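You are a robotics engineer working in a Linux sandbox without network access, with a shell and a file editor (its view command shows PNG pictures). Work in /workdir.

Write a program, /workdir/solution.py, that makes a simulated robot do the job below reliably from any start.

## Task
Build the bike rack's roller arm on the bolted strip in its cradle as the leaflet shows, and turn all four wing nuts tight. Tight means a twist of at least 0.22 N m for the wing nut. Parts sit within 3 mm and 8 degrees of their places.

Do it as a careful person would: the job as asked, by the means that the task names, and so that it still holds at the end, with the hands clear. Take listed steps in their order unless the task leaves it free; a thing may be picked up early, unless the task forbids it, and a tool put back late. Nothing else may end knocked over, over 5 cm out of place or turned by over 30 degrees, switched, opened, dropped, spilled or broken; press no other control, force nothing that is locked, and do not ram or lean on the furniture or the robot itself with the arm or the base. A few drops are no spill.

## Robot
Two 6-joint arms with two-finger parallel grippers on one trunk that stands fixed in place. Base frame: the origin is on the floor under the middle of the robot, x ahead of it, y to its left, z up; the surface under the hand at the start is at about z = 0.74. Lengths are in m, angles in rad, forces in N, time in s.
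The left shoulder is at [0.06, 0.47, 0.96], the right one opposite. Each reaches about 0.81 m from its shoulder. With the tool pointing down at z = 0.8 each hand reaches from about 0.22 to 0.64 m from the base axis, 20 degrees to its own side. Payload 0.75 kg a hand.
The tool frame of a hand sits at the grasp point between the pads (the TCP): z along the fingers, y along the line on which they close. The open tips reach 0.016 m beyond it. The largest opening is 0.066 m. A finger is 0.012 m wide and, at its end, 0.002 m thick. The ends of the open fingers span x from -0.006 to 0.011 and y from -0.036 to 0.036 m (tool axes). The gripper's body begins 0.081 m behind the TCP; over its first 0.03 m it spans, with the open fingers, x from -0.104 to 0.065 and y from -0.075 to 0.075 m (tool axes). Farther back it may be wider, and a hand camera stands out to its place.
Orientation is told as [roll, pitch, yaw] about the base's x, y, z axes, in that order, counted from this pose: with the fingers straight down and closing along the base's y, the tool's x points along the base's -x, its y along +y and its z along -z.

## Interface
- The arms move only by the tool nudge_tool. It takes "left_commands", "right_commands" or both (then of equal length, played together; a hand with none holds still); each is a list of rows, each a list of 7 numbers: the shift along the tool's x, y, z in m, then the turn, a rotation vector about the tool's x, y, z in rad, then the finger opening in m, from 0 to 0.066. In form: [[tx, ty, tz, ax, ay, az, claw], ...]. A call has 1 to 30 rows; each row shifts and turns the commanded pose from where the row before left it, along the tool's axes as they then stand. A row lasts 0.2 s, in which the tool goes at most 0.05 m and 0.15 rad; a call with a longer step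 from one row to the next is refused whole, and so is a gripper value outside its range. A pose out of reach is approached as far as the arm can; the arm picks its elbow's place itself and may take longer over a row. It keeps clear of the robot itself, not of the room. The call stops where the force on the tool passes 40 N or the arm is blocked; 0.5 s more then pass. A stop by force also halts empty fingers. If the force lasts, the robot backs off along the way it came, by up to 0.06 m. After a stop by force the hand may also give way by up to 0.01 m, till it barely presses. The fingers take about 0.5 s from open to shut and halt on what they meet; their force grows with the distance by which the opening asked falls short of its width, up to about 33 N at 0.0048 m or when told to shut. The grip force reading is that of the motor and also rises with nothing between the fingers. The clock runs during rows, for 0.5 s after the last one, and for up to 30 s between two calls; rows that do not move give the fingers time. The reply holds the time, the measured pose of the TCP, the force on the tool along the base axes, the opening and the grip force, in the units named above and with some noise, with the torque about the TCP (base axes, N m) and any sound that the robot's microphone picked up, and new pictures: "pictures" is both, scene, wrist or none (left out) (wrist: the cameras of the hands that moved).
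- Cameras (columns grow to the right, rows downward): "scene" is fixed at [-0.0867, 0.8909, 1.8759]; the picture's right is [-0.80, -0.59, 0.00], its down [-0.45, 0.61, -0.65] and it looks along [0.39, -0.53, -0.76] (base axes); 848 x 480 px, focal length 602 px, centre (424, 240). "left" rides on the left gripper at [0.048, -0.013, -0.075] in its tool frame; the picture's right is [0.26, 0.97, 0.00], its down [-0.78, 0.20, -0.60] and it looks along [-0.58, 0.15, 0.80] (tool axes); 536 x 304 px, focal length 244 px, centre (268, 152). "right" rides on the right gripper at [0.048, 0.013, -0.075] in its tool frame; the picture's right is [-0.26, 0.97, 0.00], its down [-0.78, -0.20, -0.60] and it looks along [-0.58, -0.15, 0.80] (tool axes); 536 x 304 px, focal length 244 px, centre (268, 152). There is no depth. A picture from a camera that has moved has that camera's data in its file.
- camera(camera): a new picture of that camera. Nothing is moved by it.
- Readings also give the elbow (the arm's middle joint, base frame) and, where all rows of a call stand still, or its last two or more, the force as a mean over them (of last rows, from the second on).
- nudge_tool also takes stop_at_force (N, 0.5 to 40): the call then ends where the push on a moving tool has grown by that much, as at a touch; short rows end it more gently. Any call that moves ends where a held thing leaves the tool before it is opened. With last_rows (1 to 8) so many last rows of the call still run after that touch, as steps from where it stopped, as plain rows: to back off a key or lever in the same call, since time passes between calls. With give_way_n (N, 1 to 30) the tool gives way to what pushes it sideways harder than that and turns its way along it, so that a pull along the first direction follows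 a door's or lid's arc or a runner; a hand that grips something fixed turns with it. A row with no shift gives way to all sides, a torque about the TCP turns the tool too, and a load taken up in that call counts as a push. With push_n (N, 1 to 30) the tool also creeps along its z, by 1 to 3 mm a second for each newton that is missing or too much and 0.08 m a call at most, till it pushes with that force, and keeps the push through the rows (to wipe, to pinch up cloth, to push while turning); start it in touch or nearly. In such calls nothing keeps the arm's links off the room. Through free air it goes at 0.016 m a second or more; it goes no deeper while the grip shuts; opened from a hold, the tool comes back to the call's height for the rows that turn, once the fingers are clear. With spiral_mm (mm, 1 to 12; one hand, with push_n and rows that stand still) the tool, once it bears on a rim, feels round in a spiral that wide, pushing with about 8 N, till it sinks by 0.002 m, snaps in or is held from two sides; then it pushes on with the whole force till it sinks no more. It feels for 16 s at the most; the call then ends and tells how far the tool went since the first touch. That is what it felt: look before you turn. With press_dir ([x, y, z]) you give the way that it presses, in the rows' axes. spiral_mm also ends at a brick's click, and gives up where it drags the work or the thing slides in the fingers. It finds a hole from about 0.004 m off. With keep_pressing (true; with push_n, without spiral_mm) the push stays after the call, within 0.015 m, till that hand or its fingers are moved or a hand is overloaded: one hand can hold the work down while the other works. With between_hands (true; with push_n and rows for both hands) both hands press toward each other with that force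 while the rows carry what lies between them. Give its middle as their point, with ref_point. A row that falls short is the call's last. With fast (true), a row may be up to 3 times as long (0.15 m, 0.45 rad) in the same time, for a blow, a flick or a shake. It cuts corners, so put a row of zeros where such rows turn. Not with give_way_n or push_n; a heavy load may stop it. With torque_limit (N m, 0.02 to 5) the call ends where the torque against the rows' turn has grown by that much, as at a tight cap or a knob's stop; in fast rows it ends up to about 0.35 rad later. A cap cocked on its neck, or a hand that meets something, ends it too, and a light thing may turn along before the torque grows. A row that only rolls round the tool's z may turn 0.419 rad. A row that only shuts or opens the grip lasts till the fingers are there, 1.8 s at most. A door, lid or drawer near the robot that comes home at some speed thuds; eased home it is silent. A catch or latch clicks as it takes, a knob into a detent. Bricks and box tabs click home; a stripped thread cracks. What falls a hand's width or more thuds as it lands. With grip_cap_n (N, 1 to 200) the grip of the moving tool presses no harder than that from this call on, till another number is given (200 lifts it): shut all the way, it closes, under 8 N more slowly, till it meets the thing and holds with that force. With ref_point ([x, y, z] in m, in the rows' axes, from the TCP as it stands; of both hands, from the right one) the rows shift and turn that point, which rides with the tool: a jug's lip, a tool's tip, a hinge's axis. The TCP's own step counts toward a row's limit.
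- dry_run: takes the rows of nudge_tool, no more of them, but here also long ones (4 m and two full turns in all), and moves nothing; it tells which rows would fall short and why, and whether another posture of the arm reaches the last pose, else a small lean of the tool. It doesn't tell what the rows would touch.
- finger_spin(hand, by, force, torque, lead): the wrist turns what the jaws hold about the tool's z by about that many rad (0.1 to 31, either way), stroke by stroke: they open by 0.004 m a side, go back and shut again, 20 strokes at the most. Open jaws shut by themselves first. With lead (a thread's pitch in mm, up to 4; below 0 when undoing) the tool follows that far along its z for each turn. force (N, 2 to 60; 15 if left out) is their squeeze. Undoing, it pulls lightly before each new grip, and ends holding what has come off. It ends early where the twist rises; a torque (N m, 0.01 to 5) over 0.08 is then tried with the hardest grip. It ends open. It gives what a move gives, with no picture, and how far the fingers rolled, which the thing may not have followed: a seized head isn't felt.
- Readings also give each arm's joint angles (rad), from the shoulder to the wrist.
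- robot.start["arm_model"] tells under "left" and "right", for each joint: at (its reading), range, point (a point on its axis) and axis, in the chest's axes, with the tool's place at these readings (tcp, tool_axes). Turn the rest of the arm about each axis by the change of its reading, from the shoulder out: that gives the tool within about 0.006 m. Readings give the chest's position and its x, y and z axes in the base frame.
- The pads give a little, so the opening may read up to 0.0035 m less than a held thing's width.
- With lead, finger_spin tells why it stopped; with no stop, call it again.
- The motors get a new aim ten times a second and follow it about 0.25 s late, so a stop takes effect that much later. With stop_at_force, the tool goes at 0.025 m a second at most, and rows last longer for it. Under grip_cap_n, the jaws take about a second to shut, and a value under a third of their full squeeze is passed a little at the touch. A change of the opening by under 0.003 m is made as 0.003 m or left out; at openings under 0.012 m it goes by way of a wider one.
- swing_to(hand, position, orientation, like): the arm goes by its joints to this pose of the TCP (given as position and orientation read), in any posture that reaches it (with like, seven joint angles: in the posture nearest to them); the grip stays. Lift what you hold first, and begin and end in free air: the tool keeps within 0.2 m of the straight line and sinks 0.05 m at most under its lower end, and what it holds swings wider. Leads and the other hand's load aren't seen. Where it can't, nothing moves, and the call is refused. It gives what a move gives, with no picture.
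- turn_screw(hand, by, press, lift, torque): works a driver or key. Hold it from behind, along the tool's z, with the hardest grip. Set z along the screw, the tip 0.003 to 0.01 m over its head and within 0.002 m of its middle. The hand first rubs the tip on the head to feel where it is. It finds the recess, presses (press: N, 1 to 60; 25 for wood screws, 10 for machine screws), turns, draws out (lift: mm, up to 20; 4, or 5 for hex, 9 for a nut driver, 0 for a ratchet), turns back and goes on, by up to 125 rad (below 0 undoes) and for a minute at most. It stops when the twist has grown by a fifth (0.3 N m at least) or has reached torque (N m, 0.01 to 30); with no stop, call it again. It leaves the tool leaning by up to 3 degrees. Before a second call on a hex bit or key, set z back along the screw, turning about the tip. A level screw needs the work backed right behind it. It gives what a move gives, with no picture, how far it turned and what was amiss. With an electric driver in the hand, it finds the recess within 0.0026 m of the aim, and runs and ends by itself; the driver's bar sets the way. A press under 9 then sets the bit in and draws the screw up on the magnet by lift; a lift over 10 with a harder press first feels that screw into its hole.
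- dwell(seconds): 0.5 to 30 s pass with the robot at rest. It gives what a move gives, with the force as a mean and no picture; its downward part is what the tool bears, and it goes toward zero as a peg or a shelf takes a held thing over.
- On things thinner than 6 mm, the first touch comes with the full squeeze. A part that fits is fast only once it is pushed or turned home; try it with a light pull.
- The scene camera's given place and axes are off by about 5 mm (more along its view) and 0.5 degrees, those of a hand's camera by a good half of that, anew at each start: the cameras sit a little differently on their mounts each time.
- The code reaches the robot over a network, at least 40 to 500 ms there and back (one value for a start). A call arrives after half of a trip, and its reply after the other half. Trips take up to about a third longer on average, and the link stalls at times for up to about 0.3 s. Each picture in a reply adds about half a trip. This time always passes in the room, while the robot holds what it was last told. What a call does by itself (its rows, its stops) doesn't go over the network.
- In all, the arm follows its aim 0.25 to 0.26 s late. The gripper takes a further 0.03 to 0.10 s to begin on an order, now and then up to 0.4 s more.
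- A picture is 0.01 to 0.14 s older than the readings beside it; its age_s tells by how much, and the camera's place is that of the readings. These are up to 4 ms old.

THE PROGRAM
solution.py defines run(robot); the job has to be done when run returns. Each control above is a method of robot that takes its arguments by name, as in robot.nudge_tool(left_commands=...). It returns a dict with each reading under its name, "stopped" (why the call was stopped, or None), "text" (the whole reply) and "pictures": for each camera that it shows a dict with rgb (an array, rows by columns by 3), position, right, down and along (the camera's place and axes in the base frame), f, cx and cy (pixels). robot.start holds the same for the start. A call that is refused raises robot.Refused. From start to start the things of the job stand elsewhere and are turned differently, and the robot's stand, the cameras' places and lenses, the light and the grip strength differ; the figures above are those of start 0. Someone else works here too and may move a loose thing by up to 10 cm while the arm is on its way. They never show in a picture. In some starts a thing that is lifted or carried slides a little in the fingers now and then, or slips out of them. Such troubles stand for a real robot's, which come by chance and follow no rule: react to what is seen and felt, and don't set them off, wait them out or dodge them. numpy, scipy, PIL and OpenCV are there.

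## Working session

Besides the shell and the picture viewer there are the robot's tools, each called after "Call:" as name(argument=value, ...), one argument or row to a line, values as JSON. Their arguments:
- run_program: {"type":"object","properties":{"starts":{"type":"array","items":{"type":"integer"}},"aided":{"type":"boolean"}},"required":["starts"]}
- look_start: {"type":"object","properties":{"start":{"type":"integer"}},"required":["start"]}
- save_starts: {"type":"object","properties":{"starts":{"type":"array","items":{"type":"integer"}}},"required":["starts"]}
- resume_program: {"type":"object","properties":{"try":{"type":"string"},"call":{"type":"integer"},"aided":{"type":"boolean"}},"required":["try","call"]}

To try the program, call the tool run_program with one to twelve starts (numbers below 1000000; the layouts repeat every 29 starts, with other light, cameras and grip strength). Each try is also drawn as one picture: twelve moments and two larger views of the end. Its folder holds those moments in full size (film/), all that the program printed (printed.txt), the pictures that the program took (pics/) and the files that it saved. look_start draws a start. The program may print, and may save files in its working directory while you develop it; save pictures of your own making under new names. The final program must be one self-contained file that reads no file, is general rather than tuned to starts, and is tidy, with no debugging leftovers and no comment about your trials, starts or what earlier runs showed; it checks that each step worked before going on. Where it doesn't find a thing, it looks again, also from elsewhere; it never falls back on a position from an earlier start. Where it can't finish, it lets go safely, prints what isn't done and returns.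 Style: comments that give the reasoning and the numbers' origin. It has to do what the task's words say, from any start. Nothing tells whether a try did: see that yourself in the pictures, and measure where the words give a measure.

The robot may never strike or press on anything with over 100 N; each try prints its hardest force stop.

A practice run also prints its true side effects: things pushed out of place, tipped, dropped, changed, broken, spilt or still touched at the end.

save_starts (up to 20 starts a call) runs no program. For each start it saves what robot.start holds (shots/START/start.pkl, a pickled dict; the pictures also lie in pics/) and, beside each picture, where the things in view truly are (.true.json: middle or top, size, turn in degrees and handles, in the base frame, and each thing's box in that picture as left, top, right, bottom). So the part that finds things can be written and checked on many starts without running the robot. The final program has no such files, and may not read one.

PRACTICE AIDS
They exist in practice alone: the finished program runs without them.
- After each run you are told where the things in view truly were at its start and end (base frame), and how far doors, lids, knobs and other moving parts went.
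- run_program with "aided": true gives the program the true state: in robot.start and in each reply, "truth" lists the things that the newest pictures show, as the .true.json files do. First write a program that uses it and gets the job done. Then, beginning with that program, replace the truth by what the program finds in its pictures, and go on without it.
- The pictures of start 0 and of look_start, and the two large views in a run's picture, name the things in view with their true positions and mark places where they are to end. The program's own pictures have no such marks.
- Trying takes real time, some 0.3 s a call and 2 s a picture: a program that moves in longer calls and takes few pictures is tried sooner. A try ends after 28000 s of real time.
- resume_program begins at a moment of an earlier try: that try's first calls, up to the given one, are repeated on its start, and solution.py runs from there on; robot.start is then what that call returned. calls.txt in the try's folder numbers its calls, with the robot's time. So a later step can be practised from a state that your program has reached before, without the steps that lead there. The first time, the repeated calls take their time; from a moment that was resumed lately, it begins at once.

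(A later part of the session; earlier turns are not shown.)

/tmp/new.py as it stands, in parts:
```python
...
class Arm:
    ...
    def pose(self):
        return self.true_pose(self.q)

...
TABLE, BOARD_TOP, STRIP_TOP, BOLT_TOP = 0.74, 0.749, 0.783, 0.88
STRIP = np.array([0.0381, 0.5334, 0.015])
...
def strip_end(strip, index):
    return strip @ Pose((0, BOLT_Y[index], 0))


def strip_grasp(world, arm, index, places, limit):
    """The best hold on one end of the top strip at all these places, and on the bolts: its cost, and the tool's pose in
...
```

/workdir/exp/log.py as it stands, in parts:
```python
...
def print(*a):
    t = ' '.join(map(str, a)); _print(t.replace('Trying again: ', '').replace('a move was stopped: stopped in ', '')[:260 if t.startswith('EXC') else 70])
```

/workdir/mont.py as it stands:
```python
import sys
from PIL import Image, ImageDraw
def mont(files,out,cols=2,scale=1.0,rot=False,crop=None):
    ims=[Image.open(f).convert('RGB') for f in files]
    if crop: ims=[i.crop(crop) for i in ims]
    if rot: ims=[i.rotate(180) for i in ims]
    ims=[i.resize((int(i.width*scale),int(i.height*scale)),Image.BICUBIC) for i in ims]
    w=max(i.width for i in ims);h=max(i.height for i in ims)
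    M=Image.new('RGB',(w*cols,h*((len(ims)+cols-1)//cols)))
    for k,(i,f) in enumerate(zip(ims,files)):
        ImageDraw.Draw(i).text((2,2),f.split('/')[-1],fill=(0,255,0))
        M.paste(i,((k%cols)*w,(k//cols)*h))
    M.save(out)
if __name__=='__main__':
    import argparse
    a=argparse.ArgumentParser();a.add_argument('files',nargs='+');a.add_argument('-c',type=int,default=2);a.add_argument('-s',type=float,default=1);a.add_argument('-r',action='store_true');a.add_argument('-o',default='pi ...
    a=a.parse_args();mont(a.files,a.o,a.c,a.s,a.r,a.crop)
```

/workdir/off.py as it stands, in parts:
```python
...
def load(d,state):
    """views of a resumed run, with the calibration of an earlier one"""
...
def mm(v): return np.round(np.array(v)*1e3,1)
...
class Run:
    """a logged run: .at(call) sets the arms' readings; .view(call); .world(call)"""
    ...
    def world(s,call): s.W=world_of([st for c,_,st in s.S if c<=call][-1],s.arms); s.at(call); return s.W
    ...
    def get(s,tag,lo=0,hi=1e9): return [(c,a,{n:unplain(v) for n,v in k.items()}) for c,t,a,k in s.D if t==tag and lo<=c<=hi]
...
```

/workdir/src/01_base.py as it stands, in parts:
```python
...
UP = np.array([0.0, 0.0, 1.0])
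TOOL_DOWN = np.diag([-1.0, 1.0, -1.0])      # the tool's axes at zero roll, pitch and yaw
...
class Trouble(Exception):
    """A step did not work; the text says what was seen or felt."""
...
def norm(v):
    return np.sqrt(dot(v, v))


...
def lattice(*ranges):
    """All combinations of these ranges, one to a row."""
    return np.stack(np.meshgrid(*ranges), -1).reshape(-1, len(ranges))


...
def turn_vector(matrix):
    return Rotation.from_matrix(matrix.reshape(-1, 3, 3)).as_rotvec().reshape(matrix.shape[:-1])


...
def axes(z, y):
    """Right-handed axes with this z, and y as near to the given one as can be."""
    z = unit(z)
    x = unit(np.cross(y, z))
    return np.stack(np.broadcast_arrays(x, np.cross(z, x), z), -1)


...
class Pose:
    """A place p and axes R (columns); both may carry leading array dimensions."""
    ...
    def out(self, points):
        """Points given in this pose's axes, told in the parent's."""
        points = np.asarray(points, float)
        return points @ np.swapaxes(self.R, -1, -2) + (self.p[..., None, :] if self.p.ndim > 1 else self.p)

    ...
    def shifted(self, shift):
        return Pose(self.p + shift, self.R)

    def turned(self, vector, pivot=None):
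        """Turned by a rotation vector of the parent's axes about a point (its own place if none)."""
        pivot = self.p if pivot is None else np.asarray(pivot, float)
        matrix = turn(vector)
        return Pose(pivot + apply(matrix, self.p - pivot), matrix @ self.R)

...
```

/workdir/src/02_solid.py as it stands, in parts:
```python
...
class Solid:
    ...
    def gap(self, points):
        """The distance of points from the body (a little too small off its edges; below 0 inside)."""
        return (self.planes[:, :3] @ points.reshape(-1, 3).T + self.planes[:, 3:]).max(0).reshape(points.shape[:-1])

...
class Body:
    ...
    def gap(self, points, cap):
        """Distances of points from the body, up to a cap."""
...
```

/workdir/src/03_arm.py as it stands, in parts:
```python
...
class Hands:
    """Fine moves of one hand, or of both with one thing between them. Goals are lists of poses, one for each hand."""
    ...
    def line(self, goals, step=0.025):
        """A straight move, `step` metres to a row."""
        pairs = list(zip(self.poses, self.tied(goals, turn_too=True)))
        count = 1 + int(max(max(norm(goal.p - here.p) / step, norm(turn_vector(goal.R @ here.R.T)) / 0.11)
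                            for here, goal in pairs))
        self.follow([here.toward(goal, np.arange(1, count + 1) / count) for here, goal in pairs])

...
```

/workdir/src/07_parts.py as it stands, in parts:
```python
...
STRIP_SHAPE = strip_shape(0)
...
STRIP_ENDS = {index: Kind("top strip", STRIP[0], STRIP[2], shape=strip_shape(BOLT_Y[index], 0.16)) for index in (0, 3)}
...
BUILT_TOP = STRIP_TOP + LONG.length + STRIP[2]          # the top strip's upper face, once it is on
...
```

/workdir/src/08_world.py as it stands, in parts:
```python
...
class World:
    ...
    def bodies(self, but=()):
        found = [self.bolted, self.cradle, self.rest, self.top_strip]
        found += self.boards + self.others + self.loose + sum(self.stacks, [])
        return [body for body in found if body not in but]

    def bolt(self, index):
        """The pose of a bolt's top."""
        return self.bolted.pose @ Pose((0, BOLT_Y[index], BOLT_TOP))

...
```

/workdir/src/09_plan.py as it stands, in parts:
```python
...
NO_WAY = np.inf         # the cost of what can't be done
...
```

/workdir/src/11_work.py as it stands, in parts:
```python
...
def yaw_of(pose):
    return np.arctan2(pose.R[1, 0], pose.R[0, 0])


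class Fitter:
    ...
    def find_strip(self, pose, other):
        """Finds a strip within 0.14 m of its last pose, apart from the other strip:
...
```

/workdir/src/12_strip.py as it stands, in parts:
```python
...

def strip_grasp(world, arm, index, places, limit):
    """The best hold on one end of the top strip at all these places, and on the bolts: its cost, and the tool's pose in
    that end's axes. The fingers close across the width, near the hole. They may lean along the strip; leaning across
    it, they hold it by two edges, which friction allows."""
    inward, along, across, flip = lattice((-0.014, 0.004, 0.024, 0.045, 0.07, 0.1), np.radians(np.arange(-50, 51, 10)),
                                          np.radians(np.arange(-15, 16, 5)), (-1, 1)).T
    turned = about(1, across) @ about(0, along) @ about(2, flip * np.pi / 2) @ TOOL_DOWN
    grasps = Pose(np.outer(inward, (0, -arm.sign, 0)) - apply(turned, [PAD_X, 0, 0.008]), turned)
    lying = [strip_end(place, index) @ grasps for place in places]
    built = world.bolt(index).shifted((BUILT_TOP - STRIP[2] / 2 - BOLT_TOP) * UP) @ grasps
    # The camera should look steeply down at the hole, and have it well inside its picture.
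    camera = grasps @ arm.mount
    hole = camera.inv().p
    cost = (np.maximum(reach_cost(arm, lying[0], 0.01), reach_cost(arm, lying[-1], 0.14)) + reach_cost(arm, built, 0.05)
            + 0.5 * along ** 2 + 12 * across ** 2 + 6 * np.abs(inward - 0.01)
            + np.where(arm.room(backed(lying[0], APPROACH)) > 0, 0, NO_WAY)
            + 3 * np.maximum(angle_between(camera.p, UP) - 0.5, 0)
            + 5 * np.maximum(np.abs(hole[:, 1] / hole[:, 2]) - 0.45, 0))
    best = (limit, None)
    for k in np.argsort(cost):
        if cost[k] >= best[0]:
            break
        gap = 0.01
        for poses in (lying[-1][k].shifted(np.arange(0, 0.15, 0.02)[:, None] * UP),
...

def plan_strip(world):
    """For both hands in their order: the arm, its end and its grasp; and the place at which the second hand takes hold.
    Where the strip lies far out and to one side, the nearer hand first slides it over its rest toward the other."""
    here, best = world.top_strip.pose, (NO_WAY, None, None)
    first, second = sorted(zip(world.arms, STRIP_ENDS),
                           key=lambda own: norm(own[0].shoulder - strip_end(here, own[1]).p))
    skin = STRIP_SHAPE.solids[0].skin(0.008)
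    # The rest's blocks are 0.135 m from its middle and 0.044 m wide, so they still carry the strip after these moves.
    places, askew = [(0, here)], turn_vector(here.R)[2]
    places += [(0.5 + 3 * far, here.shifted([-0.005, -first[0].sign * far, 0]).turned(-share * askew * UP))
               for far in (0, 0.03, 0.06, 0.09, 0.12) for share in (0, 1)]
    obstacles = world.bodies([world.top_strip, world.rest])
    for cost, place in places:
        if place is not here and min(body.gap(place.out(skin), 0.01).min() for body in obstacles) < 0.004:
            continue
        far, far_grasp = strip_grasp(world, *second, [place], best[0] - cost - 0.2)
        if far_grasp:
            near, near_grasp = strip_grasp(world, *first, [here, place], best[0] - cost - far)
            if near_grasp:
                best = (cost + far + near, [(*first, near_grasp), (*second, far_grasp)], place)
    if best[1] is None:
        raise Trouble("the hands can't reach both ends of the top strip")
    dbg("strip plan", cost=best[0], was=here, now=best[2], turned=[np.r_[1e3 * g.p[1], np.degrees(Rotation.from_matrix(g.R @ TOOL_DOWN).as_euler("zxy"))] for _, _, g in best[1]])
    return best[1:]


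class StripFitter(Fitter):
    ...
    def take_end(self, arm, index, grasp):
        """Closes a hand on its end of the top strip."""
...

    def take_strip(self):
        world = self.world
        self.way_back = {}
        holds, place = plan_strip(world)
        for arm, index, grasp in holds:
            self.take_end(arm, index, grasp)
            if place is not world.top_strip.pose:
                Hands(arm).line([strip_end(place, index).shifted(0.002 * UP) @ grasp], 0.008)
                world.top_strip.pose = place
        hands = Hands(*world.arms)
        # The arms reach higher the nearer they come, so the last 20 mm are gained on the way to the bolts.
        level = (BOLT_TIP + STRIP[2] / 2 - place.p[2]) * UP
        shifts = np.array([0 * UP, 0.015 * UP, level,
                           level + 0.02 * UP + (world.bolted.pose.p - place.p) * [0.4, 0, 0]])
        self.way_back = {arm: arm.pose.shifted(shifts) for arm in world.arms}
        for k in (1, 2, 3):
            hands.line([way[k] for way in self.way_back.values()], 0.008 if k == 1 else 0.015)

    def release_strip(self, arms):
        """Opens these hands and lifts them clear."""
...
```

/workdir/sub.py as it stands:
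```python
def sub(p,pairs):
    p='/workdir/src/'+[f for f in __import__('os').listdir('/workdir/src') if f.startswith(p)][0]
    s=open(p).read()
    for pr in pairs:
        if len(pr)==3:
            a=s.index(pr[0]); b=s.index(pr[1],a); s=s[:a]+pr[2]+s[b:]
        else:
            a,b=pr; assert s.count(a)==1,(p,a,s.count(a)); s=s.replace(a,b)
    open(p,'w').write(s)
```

View /workdir/pics/v.png

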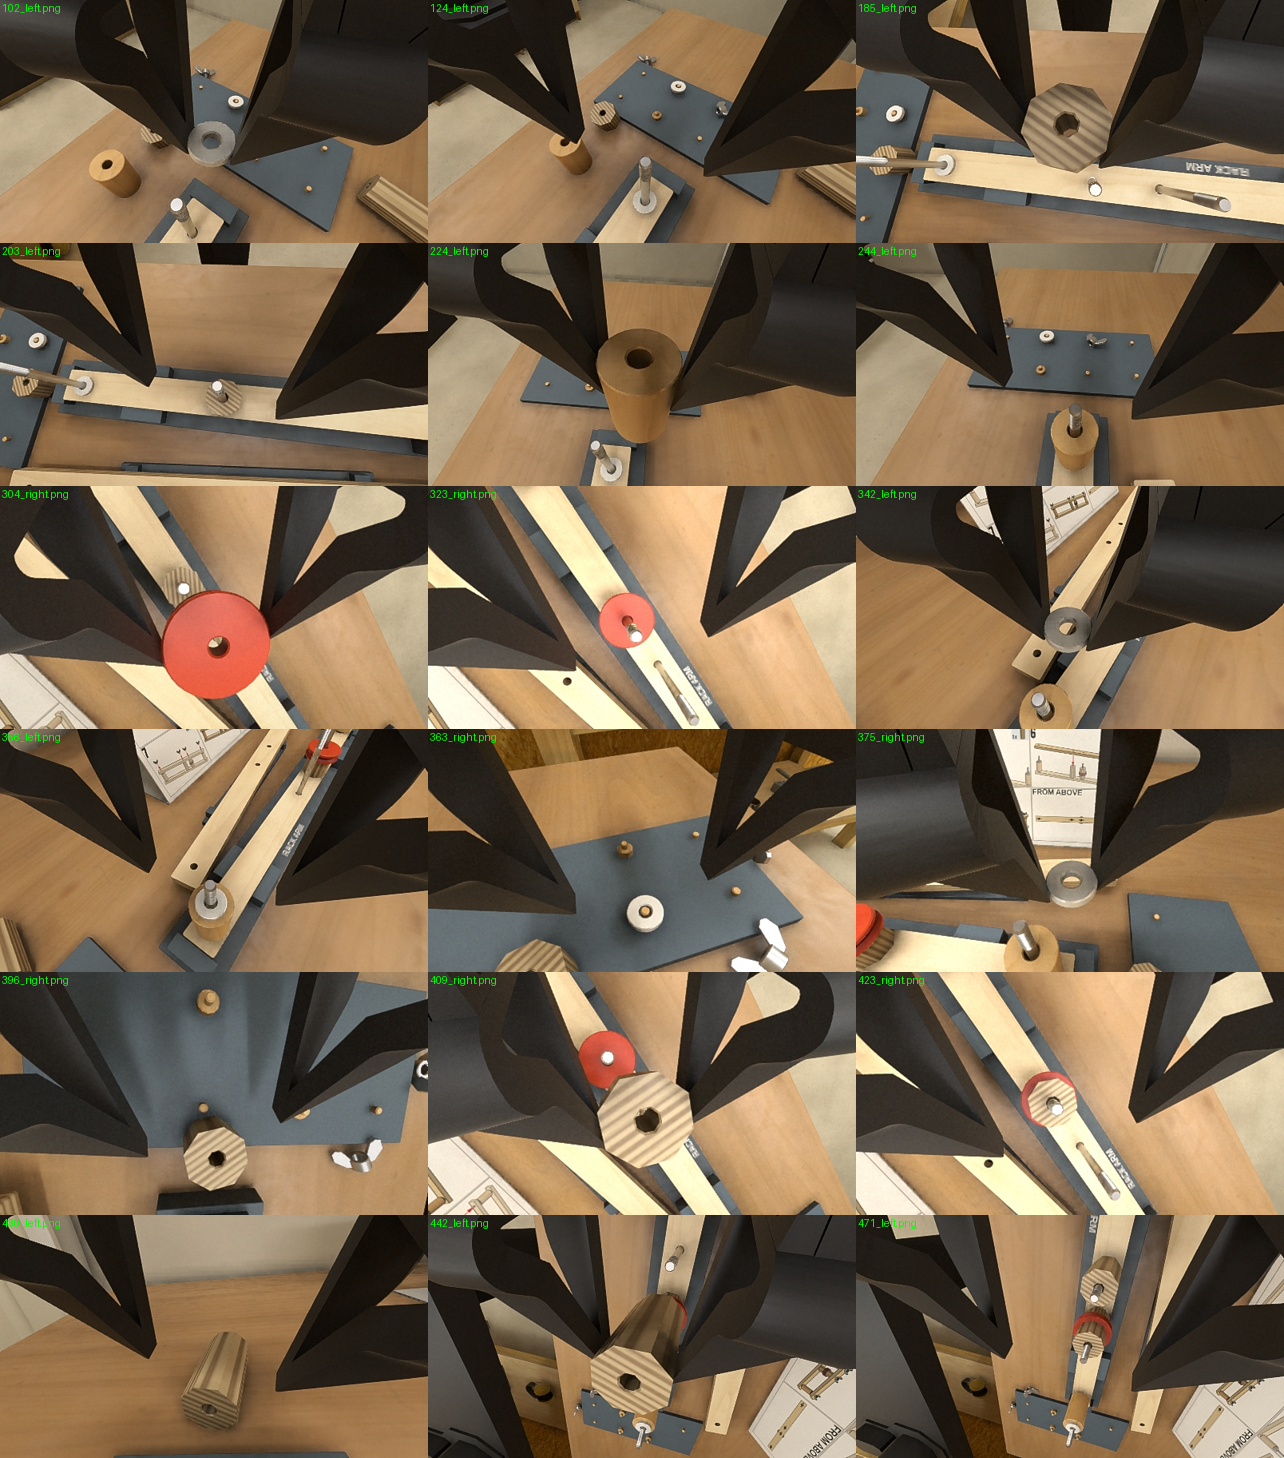

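```bash
cd /workdir; cat > t126.py <<'E'
from off import *
R=Run('043_start116')
c=R.get('strip plan')
W=R.world(c[0][0])
p0=W.top_strip.pose
W.top_strip.pose=here=p0.shifted([-0.007,-0.002,0]).turned(np.radians(3)*UP)
L,Rr=W.arms
skin = STRIP_SHAPE.solids[0].skin(0.008)
obstacles = W.bodies([W.top_strip, W.rest])
askew=turn_vector(here.R)[2]
print('near here',strip_grasp(W,L,0,[here],NO_WAY)[0], 'far here',strip_grasp(W,Rr,3,[here],NO_WAY)[0])
for dx in (-0.005,0.005):
  for far in (0,0.03,0.06,0.09):
    for share in (0,1):
        place=here.shifted([dx,-far,0]).turned(-share*askew*UP)
        g=min(b.gap(place.out(skin),0.01).min() for b in obstacles)
        t=time.time()
        print(dx,far,share,'gap',mm(g),'far',strip_grasp(W,Rr,3,[place],NO_WAY)[0],'near',strip_grasp(W,L,0,[here,place],NO_WAY)[0],round(time.time()-t,1))
E
python3 t126.py
```

```text
near here 3.7440688588382733 far here inf
-0.005 0 0 gap 1.0 far inf near 3.3456944424183357 3.3
-0.005 0 1 gap 10.0 far 0.8064683158485877 near inf 3.6
-0.005 0.03 0 gap -2.8 far 2.00202406951634 near inf 3.9
-0.005 0.03 1 gap 10.0 far 0.6255414473078987 near inf 3.0
-0.005 0.06 0 gap -3.4 far 1.8838446972568001 near inf 3.6
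-0.005 0.06 1 gap 6.0 far 0.6357948499932543 near inf 2.9
-0.005 0.09 0 gap 1.0 far 1.8064396459036451 near inf 3.3
-0.005 0.09 1 gap 6.0 far 0.46014243609394856 near inf 2.3
0.005 0 0 gap 3.2 far inf near 6.356854112282747 3.8
0.005 0 1 gap 10.0 far 0.9924950796730323 near inf 2.8
0.005 0.03 0 gap 3.1 far inf near inf 3.7
0.005 0.03 1 gap 10.0 far 0.8026675066814514 near inf 2.6
0.005 0.06 0 gap 3.1 far inf near inf 3.4
0.005 0.06 1 gap 6.0 far 0.8328990682952672 near inf 2.5
0.005 0.09 0 gap 3.0 far 2.396437596293426 near inf 3.0
0.005 0.09 1 gap 6.0 far 0.6685096563392517 near inf 1.9
```

```bash
cd /workdir; cat > e1.py <<'E'
from sub import sub
sub('12',[('''def plan_strip(world):
    """For both hands in their order: the arm, its end and its grasp; and the place at which the second hand takes hold.
    Where the strip lies far out and to one side, the nearer hand first slides it over its rest toward the other."""
    here, best = world.top_strip.pose, (NO_WAY, None, None)
    first, second = sorted(zip(world.arms, STRIP_ENDS),
                           key=lambda own: norm(own[0].shoulder - strip_end(here, own[1]).p))
    skin = STRIP_SHAPE.solids[0].skin(0.008)
    # The rest's blocks are 0.135 m from its middle and 0.044 m wide, so they still carry the strip after these moves.
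    places, askew = [(0, here)], turn_vector(here.R)[2]
    places += [(0.5 + 3 * far, here.shifted([-0.005, -first[0].sign * far, 0]).turned(-share * askew * UP))
               for far in (0, 0.03, 0.06, 0.09, 0.12) for share in (0, 1)]
    obstacles = world.bodies([world.top_strip, world.rest])
    for cost, place in places:
        if place is not here and min(body.gap(place.out(skin), 0.01).min() for body in obstacles) < 0.004:
            continue
        far, far_grasp = strip_grasp(world, *second, [place], best[0] - cost - 0.2)
        if far_grasp:
            near, near_grasp = strip_grasp(world, *first, [here, place], best[0] - cost - far)
            if near_grasp:
                best = (cost + far + near, [(*first, near_grasp), (*second, far_grasp)], place)
    if best[1] is None:
''','''def strip_slides(world, sign, shifts, shares):
    """Free places to which the top strip can be slid, each with its cost: ahead by one of the shifts, away from the
    side that `sign` tells, and straightened by a share of its skew."""
    here, skin = world.top_strip.pose, STRIP_SHAPE.solids[0].skin(0.008)
    obstacles = world.bodies([world.top_strip, world.rest])
    # The rest's blocks are 0.135 m from its middle and 0.044 m wide, so they still carry the strip after these moves.
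    for far, ahead, share in lattice((0, 0.03, 0.06, 0.09, 0.12), shifts, shares):
        place = here.shifted([ahead, -sign * far, 0]).turned(-share * yaw_of(here) * UP)
        if min(body.gap(place.out(skin), 0.01).min() for body in obstacles) > 0.004:
            yield 0.5 + 3 * far, place


def plan_strip(world):
    """For both hands in their order: the arm, its end and its grasp; and the place at which the second hand takes hold.
    Where the strip lies far out and to one side, the nearer hand first slides it over its rest toward the other."""
    here, best = world.top_strip.pose, (NO_WAY, None, None)
    first, second = sorted(zip(world.arms, STRIP_ENDS),
                           key=lambda own: norm(own[0].shoulder - strip_end(here, own[1]).p))
    usual = [(0, here), *strip_slides(world, first[0].sign, [-0.005], [0, 1])]
    for places in (usual, strip_slides(world, first[0].sign, [-0.012, -0.004, 0.004, 0.012], [0.3, 0.6, 1])):
        for cost, place in places if best[1] is None else ():
            far, far_grasp = strip_grasp(world, *second, [place], best[0] - cost - 0.2)
            if far_grasp:
                near, near_grasp = strip_grasp(world, *first, [here, place], best[0] - cost - far)
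                if near_grasp:
                    best = (cost + far + near, [(*first, near_grasp), (*second, far_grasp)], place)
    if best[1] is None:
''')])
E
python3 e1.py; grep -n "def lattice" -A4 src/01_base.py; cat > t124.py <<'E'
from off import *
import sys
R=Run(sys.argv[1])
c=R.get('strip plan')
W=R.world(c[0][0])
p0=W.top_strip.pose
def dbg(*a,**k): print('   ',k['cost'].round(2),[np.round(t) for t in k['turned']],end=' ')
import off; off.dbg=dbg
for dx,dyaw in ((-0.007,3),(-0.01,4),(-0.02,0),(0.03,0)):
    W.top_strip.pose=p0.shifted([dx,-0.002,0]).turned(np.radians(dyaw)*UP)
    t=time.time()
    try:
        h,place=plan_strip(W); print(dx,dyaw,'ok',mm(place.p-W.top_strip.pose.p),np.degrees(yaw_of(place)).round(1),[a.side for a,_,_ in h],round(time.time()-t))
    except Trouble as e: print(dx,dyaw,e,time.time()-t)
E
(python3 t124.py 043_start116 > /tmp/a.txt &  python3 t124.py 044_start133 > /tmp/b.txt; wait; cat /tmp/a.txt /tmp/b.txt)
```

```text
55:def lattice(*ranges):
56-    """All combinations of these ranges, one to a row."""
57-    return np.stack(np.meshgrid(*ranges), -1).reshape(-1, len(ranges))
58-
59-
    9.21 [array([-70., -90., -20.,  10.]), array([-21., -90.,  30., -15.])] -0.007 3 ok [4. 0. 0.] 5.9 ['left', 'right'] 185
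-0.01 4 the hands can't reach both ends of the top strip 175.48623824119568
-0.02 0 the hands can't reach both ends of the top strip 159.5699155330658
    2.95 [array([-26., -90., -10., -10.]), array([ -3., -90.,  30., -10.])] 0.03 0 ok [ -5. -30.   0.] 0.0 ['left', 'right'] 2
    6.23 [array([-23., -90., -30.,  15.]), array([-21., -90.,  30., -15.])] -0.007 3 ok [-12. -30.   0.] 3.4 ['left', 'right'] 115
-0.01 4 the hands can't reach both ends of the top strip 130.57568407058716
    7.44 [array([ 15., -90., -30.,  15.]), array([-21., -90.,  40., -15.])] -0.02 0 ok [  4. -30.   0.] 2.2 ['left', 'right'] 187
    3.37 [array([ 20.,  90., -20.,  -5.]), array([-21., -90.,  30., -15.])] 0.03 0 ok [ -5. -90.   0.] 0.0 ['left', 'right'] 0
```

```bash
cd /workdir; python3 - <<'E'
import glob,re
fs=sorted(glob.glob('runs/045_start140/pics/*_left.png')+glob.glob('runs/045_start140/pics/*_right.png'),key=lambda f:int(re.findall(r'(\d+)_',f)[-1]))
print(' '.join(f.split('/')[-1][:-4].replace('_left','L').replace('_right','R') for f in fs if 1020<int(re.findall(r'(\d+)_',f)[-1])<1420))
E
ls runs/045_start140/film; grep -v nudge_tool runs/045_start140/calls.txt | tail -20; cat src/13_nuts.py src/14_run.py
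```

```text
1022R 1030R 1036L 1055L 1058L 1061L 1064L 1070R 1076R 1088R 1096R 1101R 1112R 1121R 1127R 1138R 1146R 1151R 1162R 1170R 1176R 1191R 1199R 1205R 1218R 1223R 1227R 1232R 1238L 1240L 1249L 1251L 1260L 1262L 1271L 1273L 1283L 1285L 1294L 1296L 1303L 1305L 1312L 1314L 1325L 1327L 1337L 1339L 1348L 1350L 1361L 1363L 1374L 1376L 1396L 1399L 1402L 1405L 1408L 1411L 1414L 1417L
00_0s.png
01_84s.png
02_165s.png
03_316s.png
04_483s.png
05_822s.png
06_1018s.png
07_1391s.png
08_1715s.png
09_2340s.png
10_2734s.png
11_3156s.png


# ---------------------------------------------------------------- turning the wing nuts

# The fingers stand to both sides of the hub like a fork, and push the wings round with their edges. Nothing is
# squeezed, so the hand may lean and be off the bolt's axis by some millimetres.
FORK = 0.027            # while it comes down
NARROW_FORK = 0.021     # while it turns: a wing's tip could slip past the wide one
SLACK = 0.72            # from its middle position, the fork turns this far before it meets the wings
PITCH = 0.00125
TRAVEL = 0.0075         # from the thread's start down to the strip: six turns
LIFT = 0.028            # this far back, the fingertips are clear of the wings
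# The torque reading includes up to 0.1 N m of the wrist's friction, so this leaves about twice the 0.22 N m asked for.
TIGHT = 0.55
NUT_ORDER = (0, 3, 1, 2)    # the ends first, so that the strip is held level


def fork_axis(world, index):
    """The arm that reaches a nut with the least lean, and the direction of its fingers."""
    point = world.bolt(index).p + 0.02 * UP
    for lean in np.arange(0, 0.7, 0.02):
        for arm in sorted(world.arms, key=lambda arm: norm(arm.shoulder - point)):
            z = turn(lean * np.cross(unit((point - arm.shoulder) * [1, 1, 0]), UP)) @ -UP
            motors = arm.motors_for(backed(Pose(point, axes(z, [0, 1, 0])), [0, LIFT]))
            if joint_room(motors * [1, 1, 1, 1, 1, 0]).min() > 0.02:        # the spin is chosen later
                return arm, z
    raise Trouble("a bolt is out of reach")


def fork_pose(arm, nut, z):
    """The tool's pose astride a nut, with the wrist wound back as far as it goes."""
    # The lower fingertip stays 4 mm or more over the nut's foot,
    # and the tool's axis meets the nut's half way up the wings.
    tips = max(0.008, 0.004 + 0.016 * norm(z[:2]))
    place = nut.pose.out(NUT_FOOT) + 0.013 * UP + ((0.013 - tips) / -z[2] - 0.016) * z
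    tools = Pose(place, axes(z, np.outer([1, -1], np.cross(z, nut.pose.R[:, 1]))))
    spin = arm.motors_for(tools)[:, 5]
    return tools[np.where(spin > JOINT_LOW[5], spin, np.inf).argmin()]


def gap_under(pose):
    """How high over the top strip a nut's foot is."""
    return pose.out(NUT_FOOT)[2] - BUILT_TOP


def spin_rows(arm, angle, step):
    count = int(abs(angle) / step) + 1
    return [[0, 0, 0, 0, 0, angle / count, arm.opening]] * count


class NutFitter(StripFitter):
    def see_nut(self, index, views):
        """Finds how the nut on a bolt is turned and where it is, and tells how surely. Its height takes two views
        to tell and is unsure even then, so the search for it starts half way to what the turns made give."""
        nut = self.world.stacks[index][-1]
        guess = upright(nut.pose).shifted((max(TRAVEL - nut.turns * PITCH, 0) - gap_under(nut.pose)) / 2 * UP)
        height, lean = 0.002 if len(views) > 1 else 0.0003, 0.12 if nut.turns < 1 else 0.03
        score, pose = self.fit_nut(index, guess, views, height, lean)
        nut.pose = pose.shifted((np.clip(gap_under(pose), 0, TRAVEL + 0.0015) - gap_under(pose)) * UP)
        return score

    def astride(self, arm, z, index):
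        """Sets the fork on a nut, with one look before the wrist winds back and one after."""
        hands, nut = Hands(arm), self.world.stacks[index][-1]

        def wind_back():
            angle = arm.motors_for(fork_pose(arm, nut, z))[5] - arm.q[5]
            if abs(angle) > 0.2:
                self.rise(arm, nut.pose.p[2] + NUT.length / 2 + 0.006)
                arm.send(spin_rows(arm, angle, 0.4))

        above = backed(fork_pose(arm, nut, z), LIFT)
        if norm(above.p - arm.pose.p) > 0.008 or angle_between(z, arm.pose.z) > 0.1:
            self.world.go(arm, above.turned(2.4 * z))
        if arm.opening != FORK:
            hands.grip(FORK)
        views = [look(arm)]
        self.see_nut(index, views)
        wind_back()
        if self.see_nut(index, views + [look(arm)]) < (0.5 if nut.turns < 2 else 0.45):
            raise Trouble("the wing nut is not to be seen on its bolt")
        wind_back()
        tool = fork_pose(arm, nut, z)
        hands.line([backed(tool, 0.008)], 0.01)
        hands.line([tool], 0.004)
        dbg("astride", off=tool.into(arm.pose.p), spin=arm.q[5])

    @staticmethod
    def note_turn(nut, angle):
        turns = max(angle, 0) / (2 * np.pi)
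        nut.turns += turns
        nut.pose = nut.pose.turned(-2 * np.pi * turns * UP).shifted(-turns * PITCH * UP)

    def stroke(self, arm, nut, slowly):
        """Turns the fork to the wrist's end. Tells whether the nut held it up before."""
        start = arm.q[5]
        rows = spin_rows(arm, JOINT_HIGH[5] - start, 0.05 if slowly else 0.4)
        stopped = arm.send(rows, may_stop=True, torque_limit=0.15)
        dbg("stroke", spin=[start, arm.q[5]], torque=arm.motor_torques()[5], stopped=(stopped or "")[:20])
        self.note_turn(nut, arm.q[5] - start - SLACK)
        return bool(stopped)

    def pull_tight(self, arm, nut):
        """Turns on in steps that can't overshoot: a seated nut takes up to 6 N m per rad. Tells whether the torque was
        reached. A fork that bears on one wing only walks off the nut, and has to be set anew."""
        start, place = arm.q[5], arm.pose.p
        for _ in range(50):
            missing = TIGHT + arm.motor_torques()[5]
            dbg("pull", spin=100 * arm.q[5], torque=TIGHT - missing, width=arm.width, drift=norm(arm.pose.p - place))
            if missing < 0 or arm.q[5] > JOINT_HIGH[5] + 0.08 or norm(arm.pose.p - place) > 0.004:
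                break
            arm.send(spin_rows(arm, (missing + 0.1) / 6, 0.4) + arm.still(2), may_stop=True)
        self.note_turn(nut, arm.q[5] - start - 0.15)
        return missing < 0

    def tighten(self, index):
        """Runs the nut on a bolt down, half a turn to a stroke, and pulls it tight."""
        nut, (arm, z) = self.world.stacks[index][-1], fork_axis(self.world, index)
        hands = Hands(arm)
        self.make_way(arm)
        for _ in range(30):
            self.astride(arm, z, index)
            gap = gap_under(nut.pose)
            # A stop takes effect 0.25 s late, so the last two turns are slow.
            hands.grip(NARROW_FORK)
            held_up = self.stroke(arm, nut, nut.turns > 4 or gap < 0.002)
            # A nut that binds while it is still high is cocked on the thread, and is turned back a little.
            cocked = held_up and nut.turns < 3 and gap > 0.004
            tight = held_up and not cocked and self.pull_tight(arm, nut)
            arm.opening = FORK
            back = min(2 * SLACK + 0.5 if cocked else 0.35, arm.q[5] - JOINT_LOW[5])
            arm.send(spin_rows(arm, -back, 0.25), may_stop=True)
            hands.line([backed(arm.pose, LIFT)], 0.012)
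            if tight:
                return
        raise Trouble("the wing nut does not run down")

    def fasten(self, index):
        """Sees to it that a bolt has its nut, and that this is tight."""
        world, stack = self.world, self.world.stacks[index]
        for attempt in range(4):
            if stack[-1].kind is not NUT:
                self.bring(NUT, index)
            try:
                return self.tighten(index)
            except Trouble as trouble:
                print(f"Trying again: {trouble}.")
                dbg("trouble", str(trouble))
                self.rise(fork_axis(world, index)[0], BOLT_TIP + 0.03)
                # Only a nut that has not taken the thread yet can have fallen off.
                if stack[-1].turns < 2:
                    turns = stack.pop().turns
                    if self.seek_on_bolt(NUT, index):
                        stack[-1].turns = turns
                elif attempt:
                    self.find_cradle()
        raise Trouble(f"the wing nut on bolt {index + 1} could not be tightened")

    def recheck(self):
        """Tightening one nut may draw the strip down from under another.
        So they are tried in turn, until none has given way since."""
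        waiting = list(NUT_ORDER[-2::-1])
        for _ in range(12):
            index = waiting.pop(0)
            before = self.world.stacks[index][-1].turns
            self.fasten(index)
            given = 2 * np.pi * (self.world.stacks[index][-1].turns - before)
            dbg("given", index, angle=100 * given)
            if given > 0.5:
                waiting += [other for other in NUT_ORDER if other != index and other not in waiting]
            if not waiting:
                return
        raise Trouble("the wing nuts keep giving way")


# ---------------------------------------------------------------- the job

def prepare(arms):
    """Surveys the table, from other viewpoints if need be, and notes the loose parts."""
    for offset in (0, 0.03, 0.06):
        try:
            world, views = survey(arms, offset)
            break
        except Trouble as trouble:
            print(f"Looking again: {trouble}.")
    else:
        raise Trouble("the cradle, the peg boards and the leaflet could not all be found")
    fitter = NutFitter(world)
    world.loose = [fitter.settle(part) for part in Search(world, views).parts(SUPPLY, world.cradle.pose.p, (0.3, 0.63))]
    return fitter


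def let_go(fitter):
    """Puts down whatever the hands still hold, and takes them out of the way."""
    world = fitter.world
    if any(arm.held and arm.held.kind in STRIP_ENDS.values() for arm in world.arms):
        fitter.lay_back()
    for arm in world.arms:
        fitter.empty(arm)
        world.park(arm)


def run(robot):
    steps = [(f"{kind.name} on bolt {index + 1}", NutFitter.bring, (kind, index)) for kind, index in sum(STACKING, [])]
    steps.append(("top strip on the bolts", NutFitter.set_strip, ()))
    steps += [(f"wing nut tight on bolt {index + 1}", NutFitter.fasten, (index,)) for index in NUT_ORDER]
    steps.append(("last check of the wing nuts", NutFitter.recheck, ()))
    fitter = None
    try:
        fitter = prepare([Arm(robot, side) for side in ("left", "right")])
        while steps:
            _, step, arguments = steps[0]
            dbg("state", fitter.world, _)
            step(fitter, *arguments)
            steps.pop(0)
        print("The roller arm is built and its four wing nuts are tight.")
    except (Trouble, robot.Refused) as trouble:
        print(f"Giving up: {trouble}. Not done: {', '.join(step[0] for step in steps)}.")
    try:
        if fitter:
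            let_go(fitter)
    except (Trouble, robot.Refused) as trouble:
        print(f"The hands could not be taken clear: {trouble}.")
```

```bash
cd /workdir; grep -n "STRIP_ENDS\|STRIP_SHAPE" -A3 src/07_parts.py | head -50; python3 mont.py runs/045_start140/pics/{1036_left,1055_left,1058_left,1061_left,1064_left,1223_right,1232_right,1238_left,1240_left,1249_left,1251_left,1260_left}.png -c 3 -s 0.8 -r; sed -n 1028,1066p runs/045_start140/calls.txt | tr '\n' ';' | sed 's/nudge_tool//g'
```

```text
39:STRIP_SHAPE = strip_shape(0)
40-# Each hand deals with its own end of the top strip, as a part whose origin is in the end hole.
41:STRIP_ENDS = {index: Kind("top strip", STRIP[0], STRIP[2], shape=strip_shape(BOLT_Y[index], 0.16)) for index in (0, 3)}
42-
43-
44-def bolt_solid(foot, y=0.0):
1028 1801.1 s ;1029 1802.2 s ;1030 1803.8 s ;1031 1804.9 s ;1032 1805.9 s ;1033 1811.7 s ;1034 1817.3 s ;1035 1818.2 s ;1036 1819.2 s ;1037 1821.3 s ;1038 1822.8 s ;1039 1824.0 s ;1040 1824.9 s ;1041 1826.0 s ;1042 1827.8 s ;1043 1829.2 s ;1044 1830.3 s ;1045 1831.6 s ;1046 1832.5 s ;1047 1833.5 s ;1048 1835.0 s ;1049 1836.1 s ;1050 1837.1 s ;1051 1838.0 s ;1052 1839.3 s ;1053 1840.5 s ;1054 1842.0 s ;1055 1843.2 s ;1056 1844.1 s ;1057 1853.9 s ;1058 1855.5 s ;1059 1861.3 s ;1060 1862.4 s ;1061 1863.6 s ;1062 1864.5 s ;1063 1866.7 s ;1064 1868.3 s ;1065 1869.4 s ;1066 1870.4 s ;
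```

View /workdir/pics/v.png

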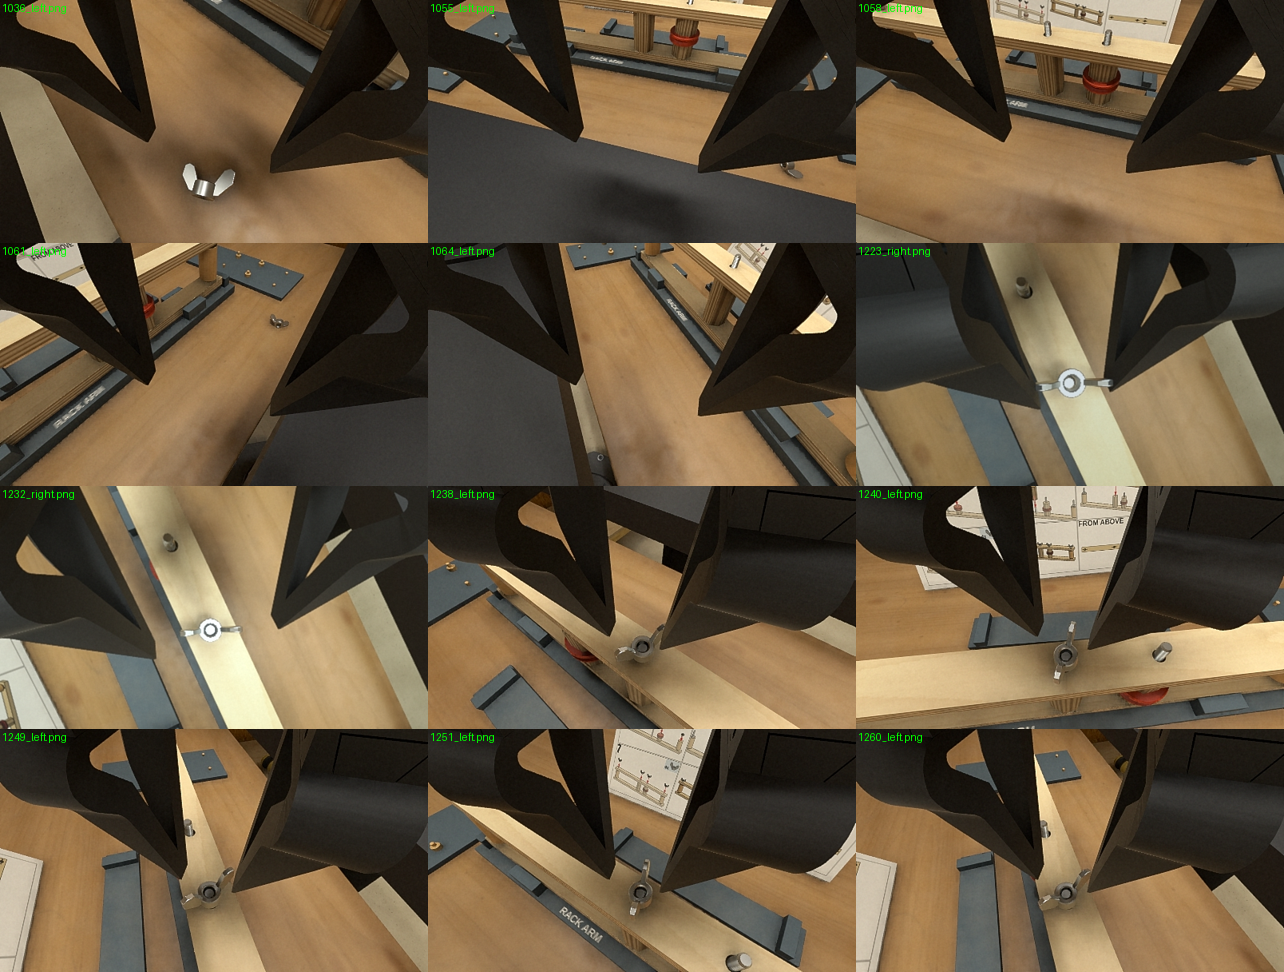

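```bash
cd /workdir; python3 - <<'E'
from PIL import Image
a=Image.open('runs/045_start140/film/08_1715s.png');b=Image.open('runs/045_start140/film/11_3156s.png');print(a.size)
M=Image.new('RGB',(a.width,2*a.height));M.paste(a,(0,0));M.paste(b,(0,a.height));M=M.resize((int(M.width*1.5),int(M.height*1.5)),Image.BICUBIC);M.save('pics/v.png')
E
for n in 1036_left 1055_left 1058_left 1061_left 1064_left; do python3 -c "
import json;d=json.load(open('runs/045_start140/pics/$n.json'));print('$n',d.get('position'),d.get('along'))"; done; sed -n 25,40p src/07_parts.py
```

```text
(640, 400)
1036_left [0.2475, 0.007, 0.8789] [0.3301, 0.4102, -0.8502]
1055_left [0.0991, 0.0553, 0.9922] [0.6134, 0.1612, -0.7732]
1058_left [0.218, 0.0534, 0.9891] [0.6026, 0.1715, -0.7795]
1061_left [0.1959, 0.1879, 0.9933] [0.3659, -0.4709, -0.8028]
1064_left [0.2139, -0.0466, 0.9914] [0.2663, 0.5691, -0.778]
PULLEY = Kind("pulley", 0.05, 0.014)
SHORT = Kind("short spacer", 0.0353, 0.028, sides=8, bevel=0.0003)
LONG = Kind("long spacer", 0.0353, 0.071, sides=8, bevel=0.0003)

BOLT_TIP = BOLT_TOP + 0.003             # a part first touches the bolt's rounded end here
STRIP_SEEN = np.outer(STRIP / 2 + [0.0004, 0.0004, 0], (-1, 1))      # the bright wood seems a little larger than it is


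def strip_shape(origin, within=np.inf):
    """The top strip, with its origin this far along it."""
    return Shape([box(STRIP_SEEN[0], STRIP_SEEN[1] - origin, STRIP_SEEN[2])],
                 [((0, y - origin, way * STRIP[2] / 2), 0.0043, way) for y in BOLT_Y for way in (1, -1)], 0.004, within)


STRIP_SHAPE = strip_shape(0)
# Each hand deals with its own end of the top strip, as a part whose origin is in the end hole.
```

View /workdir/pics/v.png

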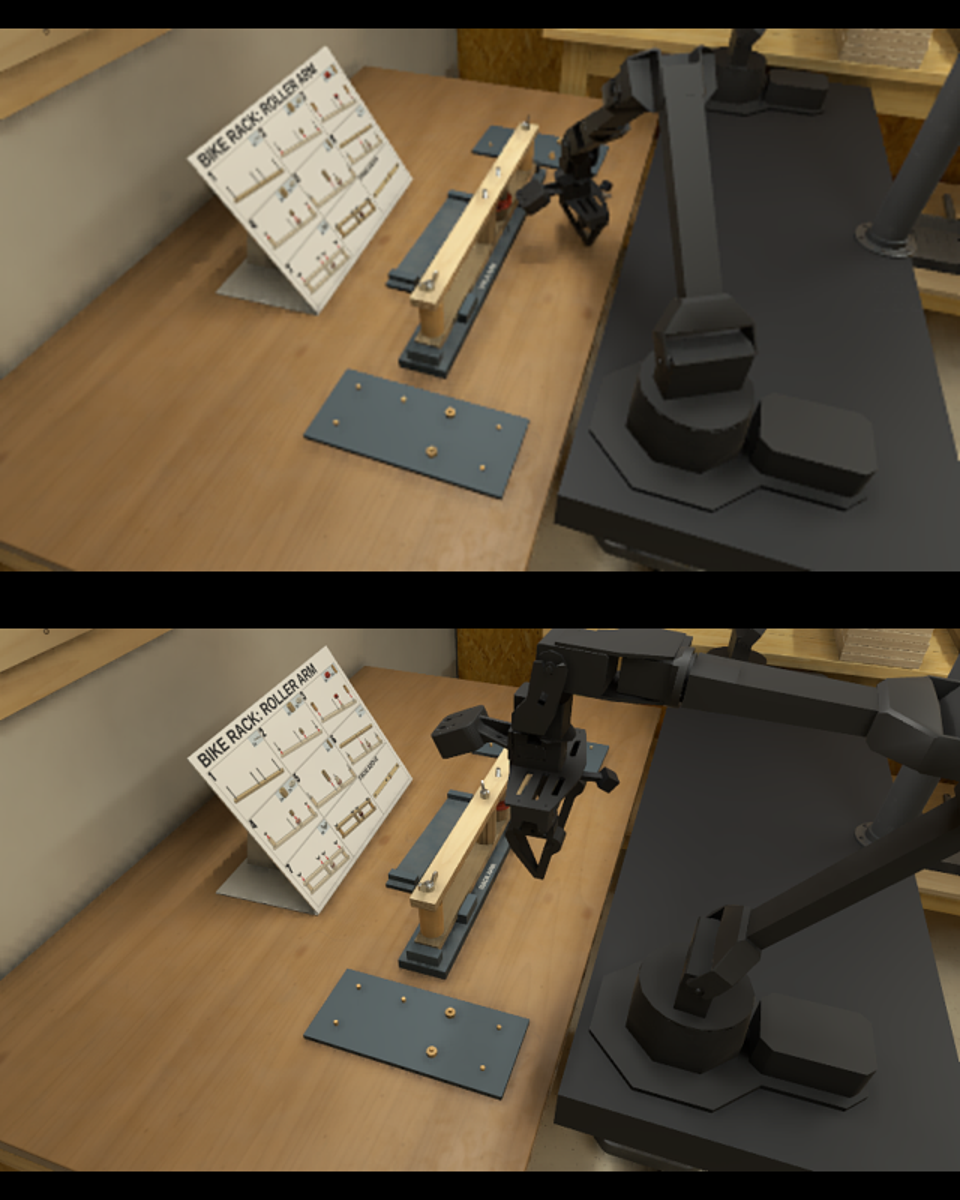

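```bash
cd /workdir; cp bak/src_1925/12_strip.py src/12_strip.py; cat > e1.py <<'E'
from sub import sub
sub('12',[('''def strip_grasp(world, arm, index, places, limit):
    """The best hold on one end of the top strip at all these places, and on the bolts: its cost, and the tool's pose in
    that end's axes. The fingers close across the width, near the hole. They may lean along the strip; leaning across
    it, they hold it by two edges, which friction allows."""
    inward, along, across, flip = lattice((-0.014, 0.004, 0.024, 0.045, 0.07, 0.1), np.radians(np.arange(-50, 51, 10)),
                                          np.radians(np.arange(-15, 16, 5)), (-1, 1)).T
''','''def strip_grasp(world, arm, index, places, limit, carried=True):
    """The best hold on one end of the top strip at all these places and, if it is to be carried, on the bolts: its
    cost, and the tool's pose in that end's axes. The fingers close across the width, near the hole. They may lean along
    the strip; leaning across it, they hold it by two edges, which friction allows."""
    inward, along, across, flip = lattice((-0.014, 0.004, 0.024, 0.045, 0.07, 0.1) + (0.13, 0.15) * (not carried),
                                          np.radians(np.arange(-50, 51, 10)), np.radians(np.arange(-15, 16, 5)),
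                                          (-1, 1)).T
'''),
('''    built = world.bolt(index).shifted((BUILT_TOP - STRIP[2] / 2 - BOLT_TOP) * UP) @ grasps
''','''    built = world.bolt(index).shifted((BUILT_TOP - STRIP[2] / 2 - BOLT_TOP) * UP) @ grasps if carried else lying[-1]
'''),
('''            + 0.5 * along ** 2 + 12 * across ** 2 + 6 * np.abs(inward - 0.01)
''','''            + 0.5 * along ** 2 + 12 * across ** 2 + 6 * np.abs(inward - 0.01) * carried
'''),
('''def plan_strip(world):
    """For both hands in their order: the arm, its end and its grasp; and the place at which the second hand takes hold.
    Where the strip lies far out and to one side, the nearer hand first slides it over its rest toward the other."""
    here, best = world.top_strip.pose, (NO_WAY, None, None)
    first, second = sorted(zip(world.arms, STRIP_ENDS),
                           key=lambda own: norm(own[0].shoulder - strip_end(here, own[1]).p))
    skin = STRIP_SHAPE.solids[0].skin(0.008)
''','''def strip_hands(world):
    """Both arms, each with its end of the top strip; first the one that is nearer to it."""
    return sorted(zip(world.arms, STRIP_ENDS),
                  key=lambda own: norm(own[0].shoulder - strip_end(world.top_strip.pose, own[1]).p))


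def plan_strip(world):
    """For both hands in their order: the arm, its end and its grasp (None if there is no way); and the place at which
    the second hand takes hold. Where the strip lies far out and to one side, the nearer hand first slides it over its
    rest toward the other."""
    here, best = world.top_strip.pose, (NO_WAY, None, None)
    first, second = strip_hands(world)
    skin = STRIP_SHAPE.solids[0].skin(0.008)
'''),
('''    if best[1] is None:
        raise Trouble("the hands can't reach both ends of the top strip")
    dbg("strip plan", cost=best[0], was=here, now=best[2], turned=[np.r_[1e3 * g.p[1], np.degrees(Rotation.from_matrix(g.R @ TOOL_DOWN).as_euler("zxy"))] for _, _, g in best[1]])
''','''    dbg("strip plan", cost=best[0], was=here, now=best[2], turned=[np.r_[1e3 * g.p[1], np.degrees(Rotation.from_matrix(g.R @ TOOL_DOWN).as_euler("zxy"))] for _, _, g in best[1] or ()])
'''),
('''    def take_strip(self):
        world = self.world
        self.way_back = {}
        holds, place = plan_strip(world)
        for arm, index, grasp in holds:
            self.take_end(arm, index, grasp)
            if place is not world.top_strip.pose:
                Hands(arm).line([strip_end(place, index).shifted(0.002 * UP) @ grasp], 0.008)
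                world.top_strip.pose = place
''','''    def slide_strip(self, arm, index, grasp, place):
        Hands(arm).line([strip_end(place, index).shifted(0.002 * UP) @ grasp], 0.008)
        self.world.top_strip.pose = place

    def straighten_strip(self):
        """Lays the strip straight over the middle of its rest. An end that lies against the cradle leaves no room
        for a finger, so one hand does that from farther in, and lets go again."""
        world = self.world
        place = Pose((*world.rest.pose.p[:2], world.top_strip.pose.p[2]), world.bolted.pose.R)
        for arm, index in strip_hands(world):
            grasp = strip_grasp(world, arm, index, [world.top_strip.pose, place], NO_WAY, carried=False)[1]
            if grasp:
                self.take_end(arm, index, grasp)
                self.slide_strip(arm, index, grasp, place)
                self.release_strip([arm])
                world.top_strip.pose = self.find_strip(place, world.bolted.pose)[0]
                return

    def take_strip(self):
        world = self.world
        self.way_back = {}
        holds, place = plan_strip(world)
        if not holds:
            self.straighten_strip()
            holds, place = plan_strip(world)
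        if not holds:
            raise Trouble("the hands can't reach both ends of the top strip")
        for arm, index, grasp in holds:
            self.take_end(arm, index, grasp)
            if place is not world.top_strip.pose:
                self.slide_strip(arm, index, grasp, place)
''')])
E
python3 e1.py; cat > t124.py <<'E'
from off import *
import sys
R=Run(sys.argv[1])
c=R.get('strip plan')
W=R.world(c[0][0])
p0=W.top_strip.pose
def dbg(*a,**k): print('   ',np.round(k['cost'],2),[np.round(t) for t in k['turned']],end=' ')
import off; off.dbg=dbg
place = Pose((*W.rest.pose.p[:2], W.top_strip.pose.p[2]), W.bolted.pose.R)
for dx,dyaw in ((-0.007,3),(-0.01,4),(-0.02,0)):
    W.top_strip.pose=p0.shifted([dx,-0.002,0]).turned(np.radians(dyaw)*UP)
    t=time.time()
    for arm,index in strip_hands(W):
        cost,g=strip_grasp(W,arm,index,[W.top_strip.pose,place],NO_WAY,carried=False)
        print(dx,dyaw,arm.side,cost,g and np.r_[1e3 * g.p[1], np.degrees(Rotation.from_matrix(g.R @ TOOL_DOWN).as_euler("zxy"))].round(),round(time.time()-t))
        if g: break
for dx,dyaw in ((0,0),(-0.004,1.5),(0.004,-1)):
    W.top_strip.pose=place.shifted([dx,0,0]).turned(np.radians(dyaw)*UP);t=time.time()
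    h,pl=plan_strip(W); print(dx,dyaw,h and mm(pl.p-W.top_strip.pose.p),round(time.time()-t))
E
(python3 t124.py 043_start116 > /tmp/a.txt 2>&1 &  python3 t124.py 044_start133 > /tmp/b.txt 2>&1; wait; cat /tmp/a.txt /tmp/b.txt); sed -n 1,200p src/03_arm.py | grep -n "def holds" -A12
```

```text
-0.007 3 left 5.399543523172602 [-124.   90.  -20.   -5.] 3
-0.01 4 left inf None 3
-0.01 4 right inf None 3
-0.02 0 left inf None 3
-0.02 0 right 1.482815785512273 [-20. -90.  20. -15.] 3
    1.42 [array([-27., -90.,   0.,  -5.]), array([-20., -90.,  20., -10.])] 0 0 [0. 0. 0.] 0
    1.61 [array([-27., -90.,   0.,   0.]), array([-20., -90.,  20., -10.])] -0.004 1.5 [0. 0. 0.] 2
    1.49 [array([-27., -90.,   0., -10.]), array([-21., -90.,  30.,  -5.])] 0.004 -1 [0. 0. 0.] 1
-0.007 3 left 4.306350276245636 [-127.   90.    0.   -5.] 3
-0.01 4 left inf None 4
-0.01 4 right inf None 4
-0.02 0 left inf None 4
-0.02 0 right inf None 4
    2.58 [array([ 20.,  90., -20.,  -5.]), array([-21., -90.,  40., -10.])] 0 0 [ -5. -30.   0.] 3
    2.51 [array([ 21.,  90., -40.,  -5.]), array([-21., -90.,  30., -10.])] -0.004 1.5 [ -5. -60.   0.] 4
    2.3 [array([  0.,  90., -10.,   0.]), array([-21., -90.,  30., -10.])] 0.004 -1 [ -5. -60.   0.] 1
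149:    def holds(self):
150-        """Whether the fingers still have their part. After a stop, they need a moment to tell."""
151-        if self.held:
152-            with contextlib.suppress(Trouble):
153-                self.send(self.still(5))
154-        return self.held is not None
155-
156-    def joint_path(self, start, end):
157-        dense = self.forward(start + np.linspace(0, 1, 11)[:, None] * (end - start))
158-        span = max(norm(np.diff(dense.p, axis=0)).max() / 0.04,
159-                   norm(turn_vector(dense.R[1:] @ np.swapaxes(dense.R[:-1], 1, 2))).max() / 0.13)
160-        count = int(10 * span) + 1
161-        return start + np.arange(1, count + 1)[:, None] / count * (end - start)
```

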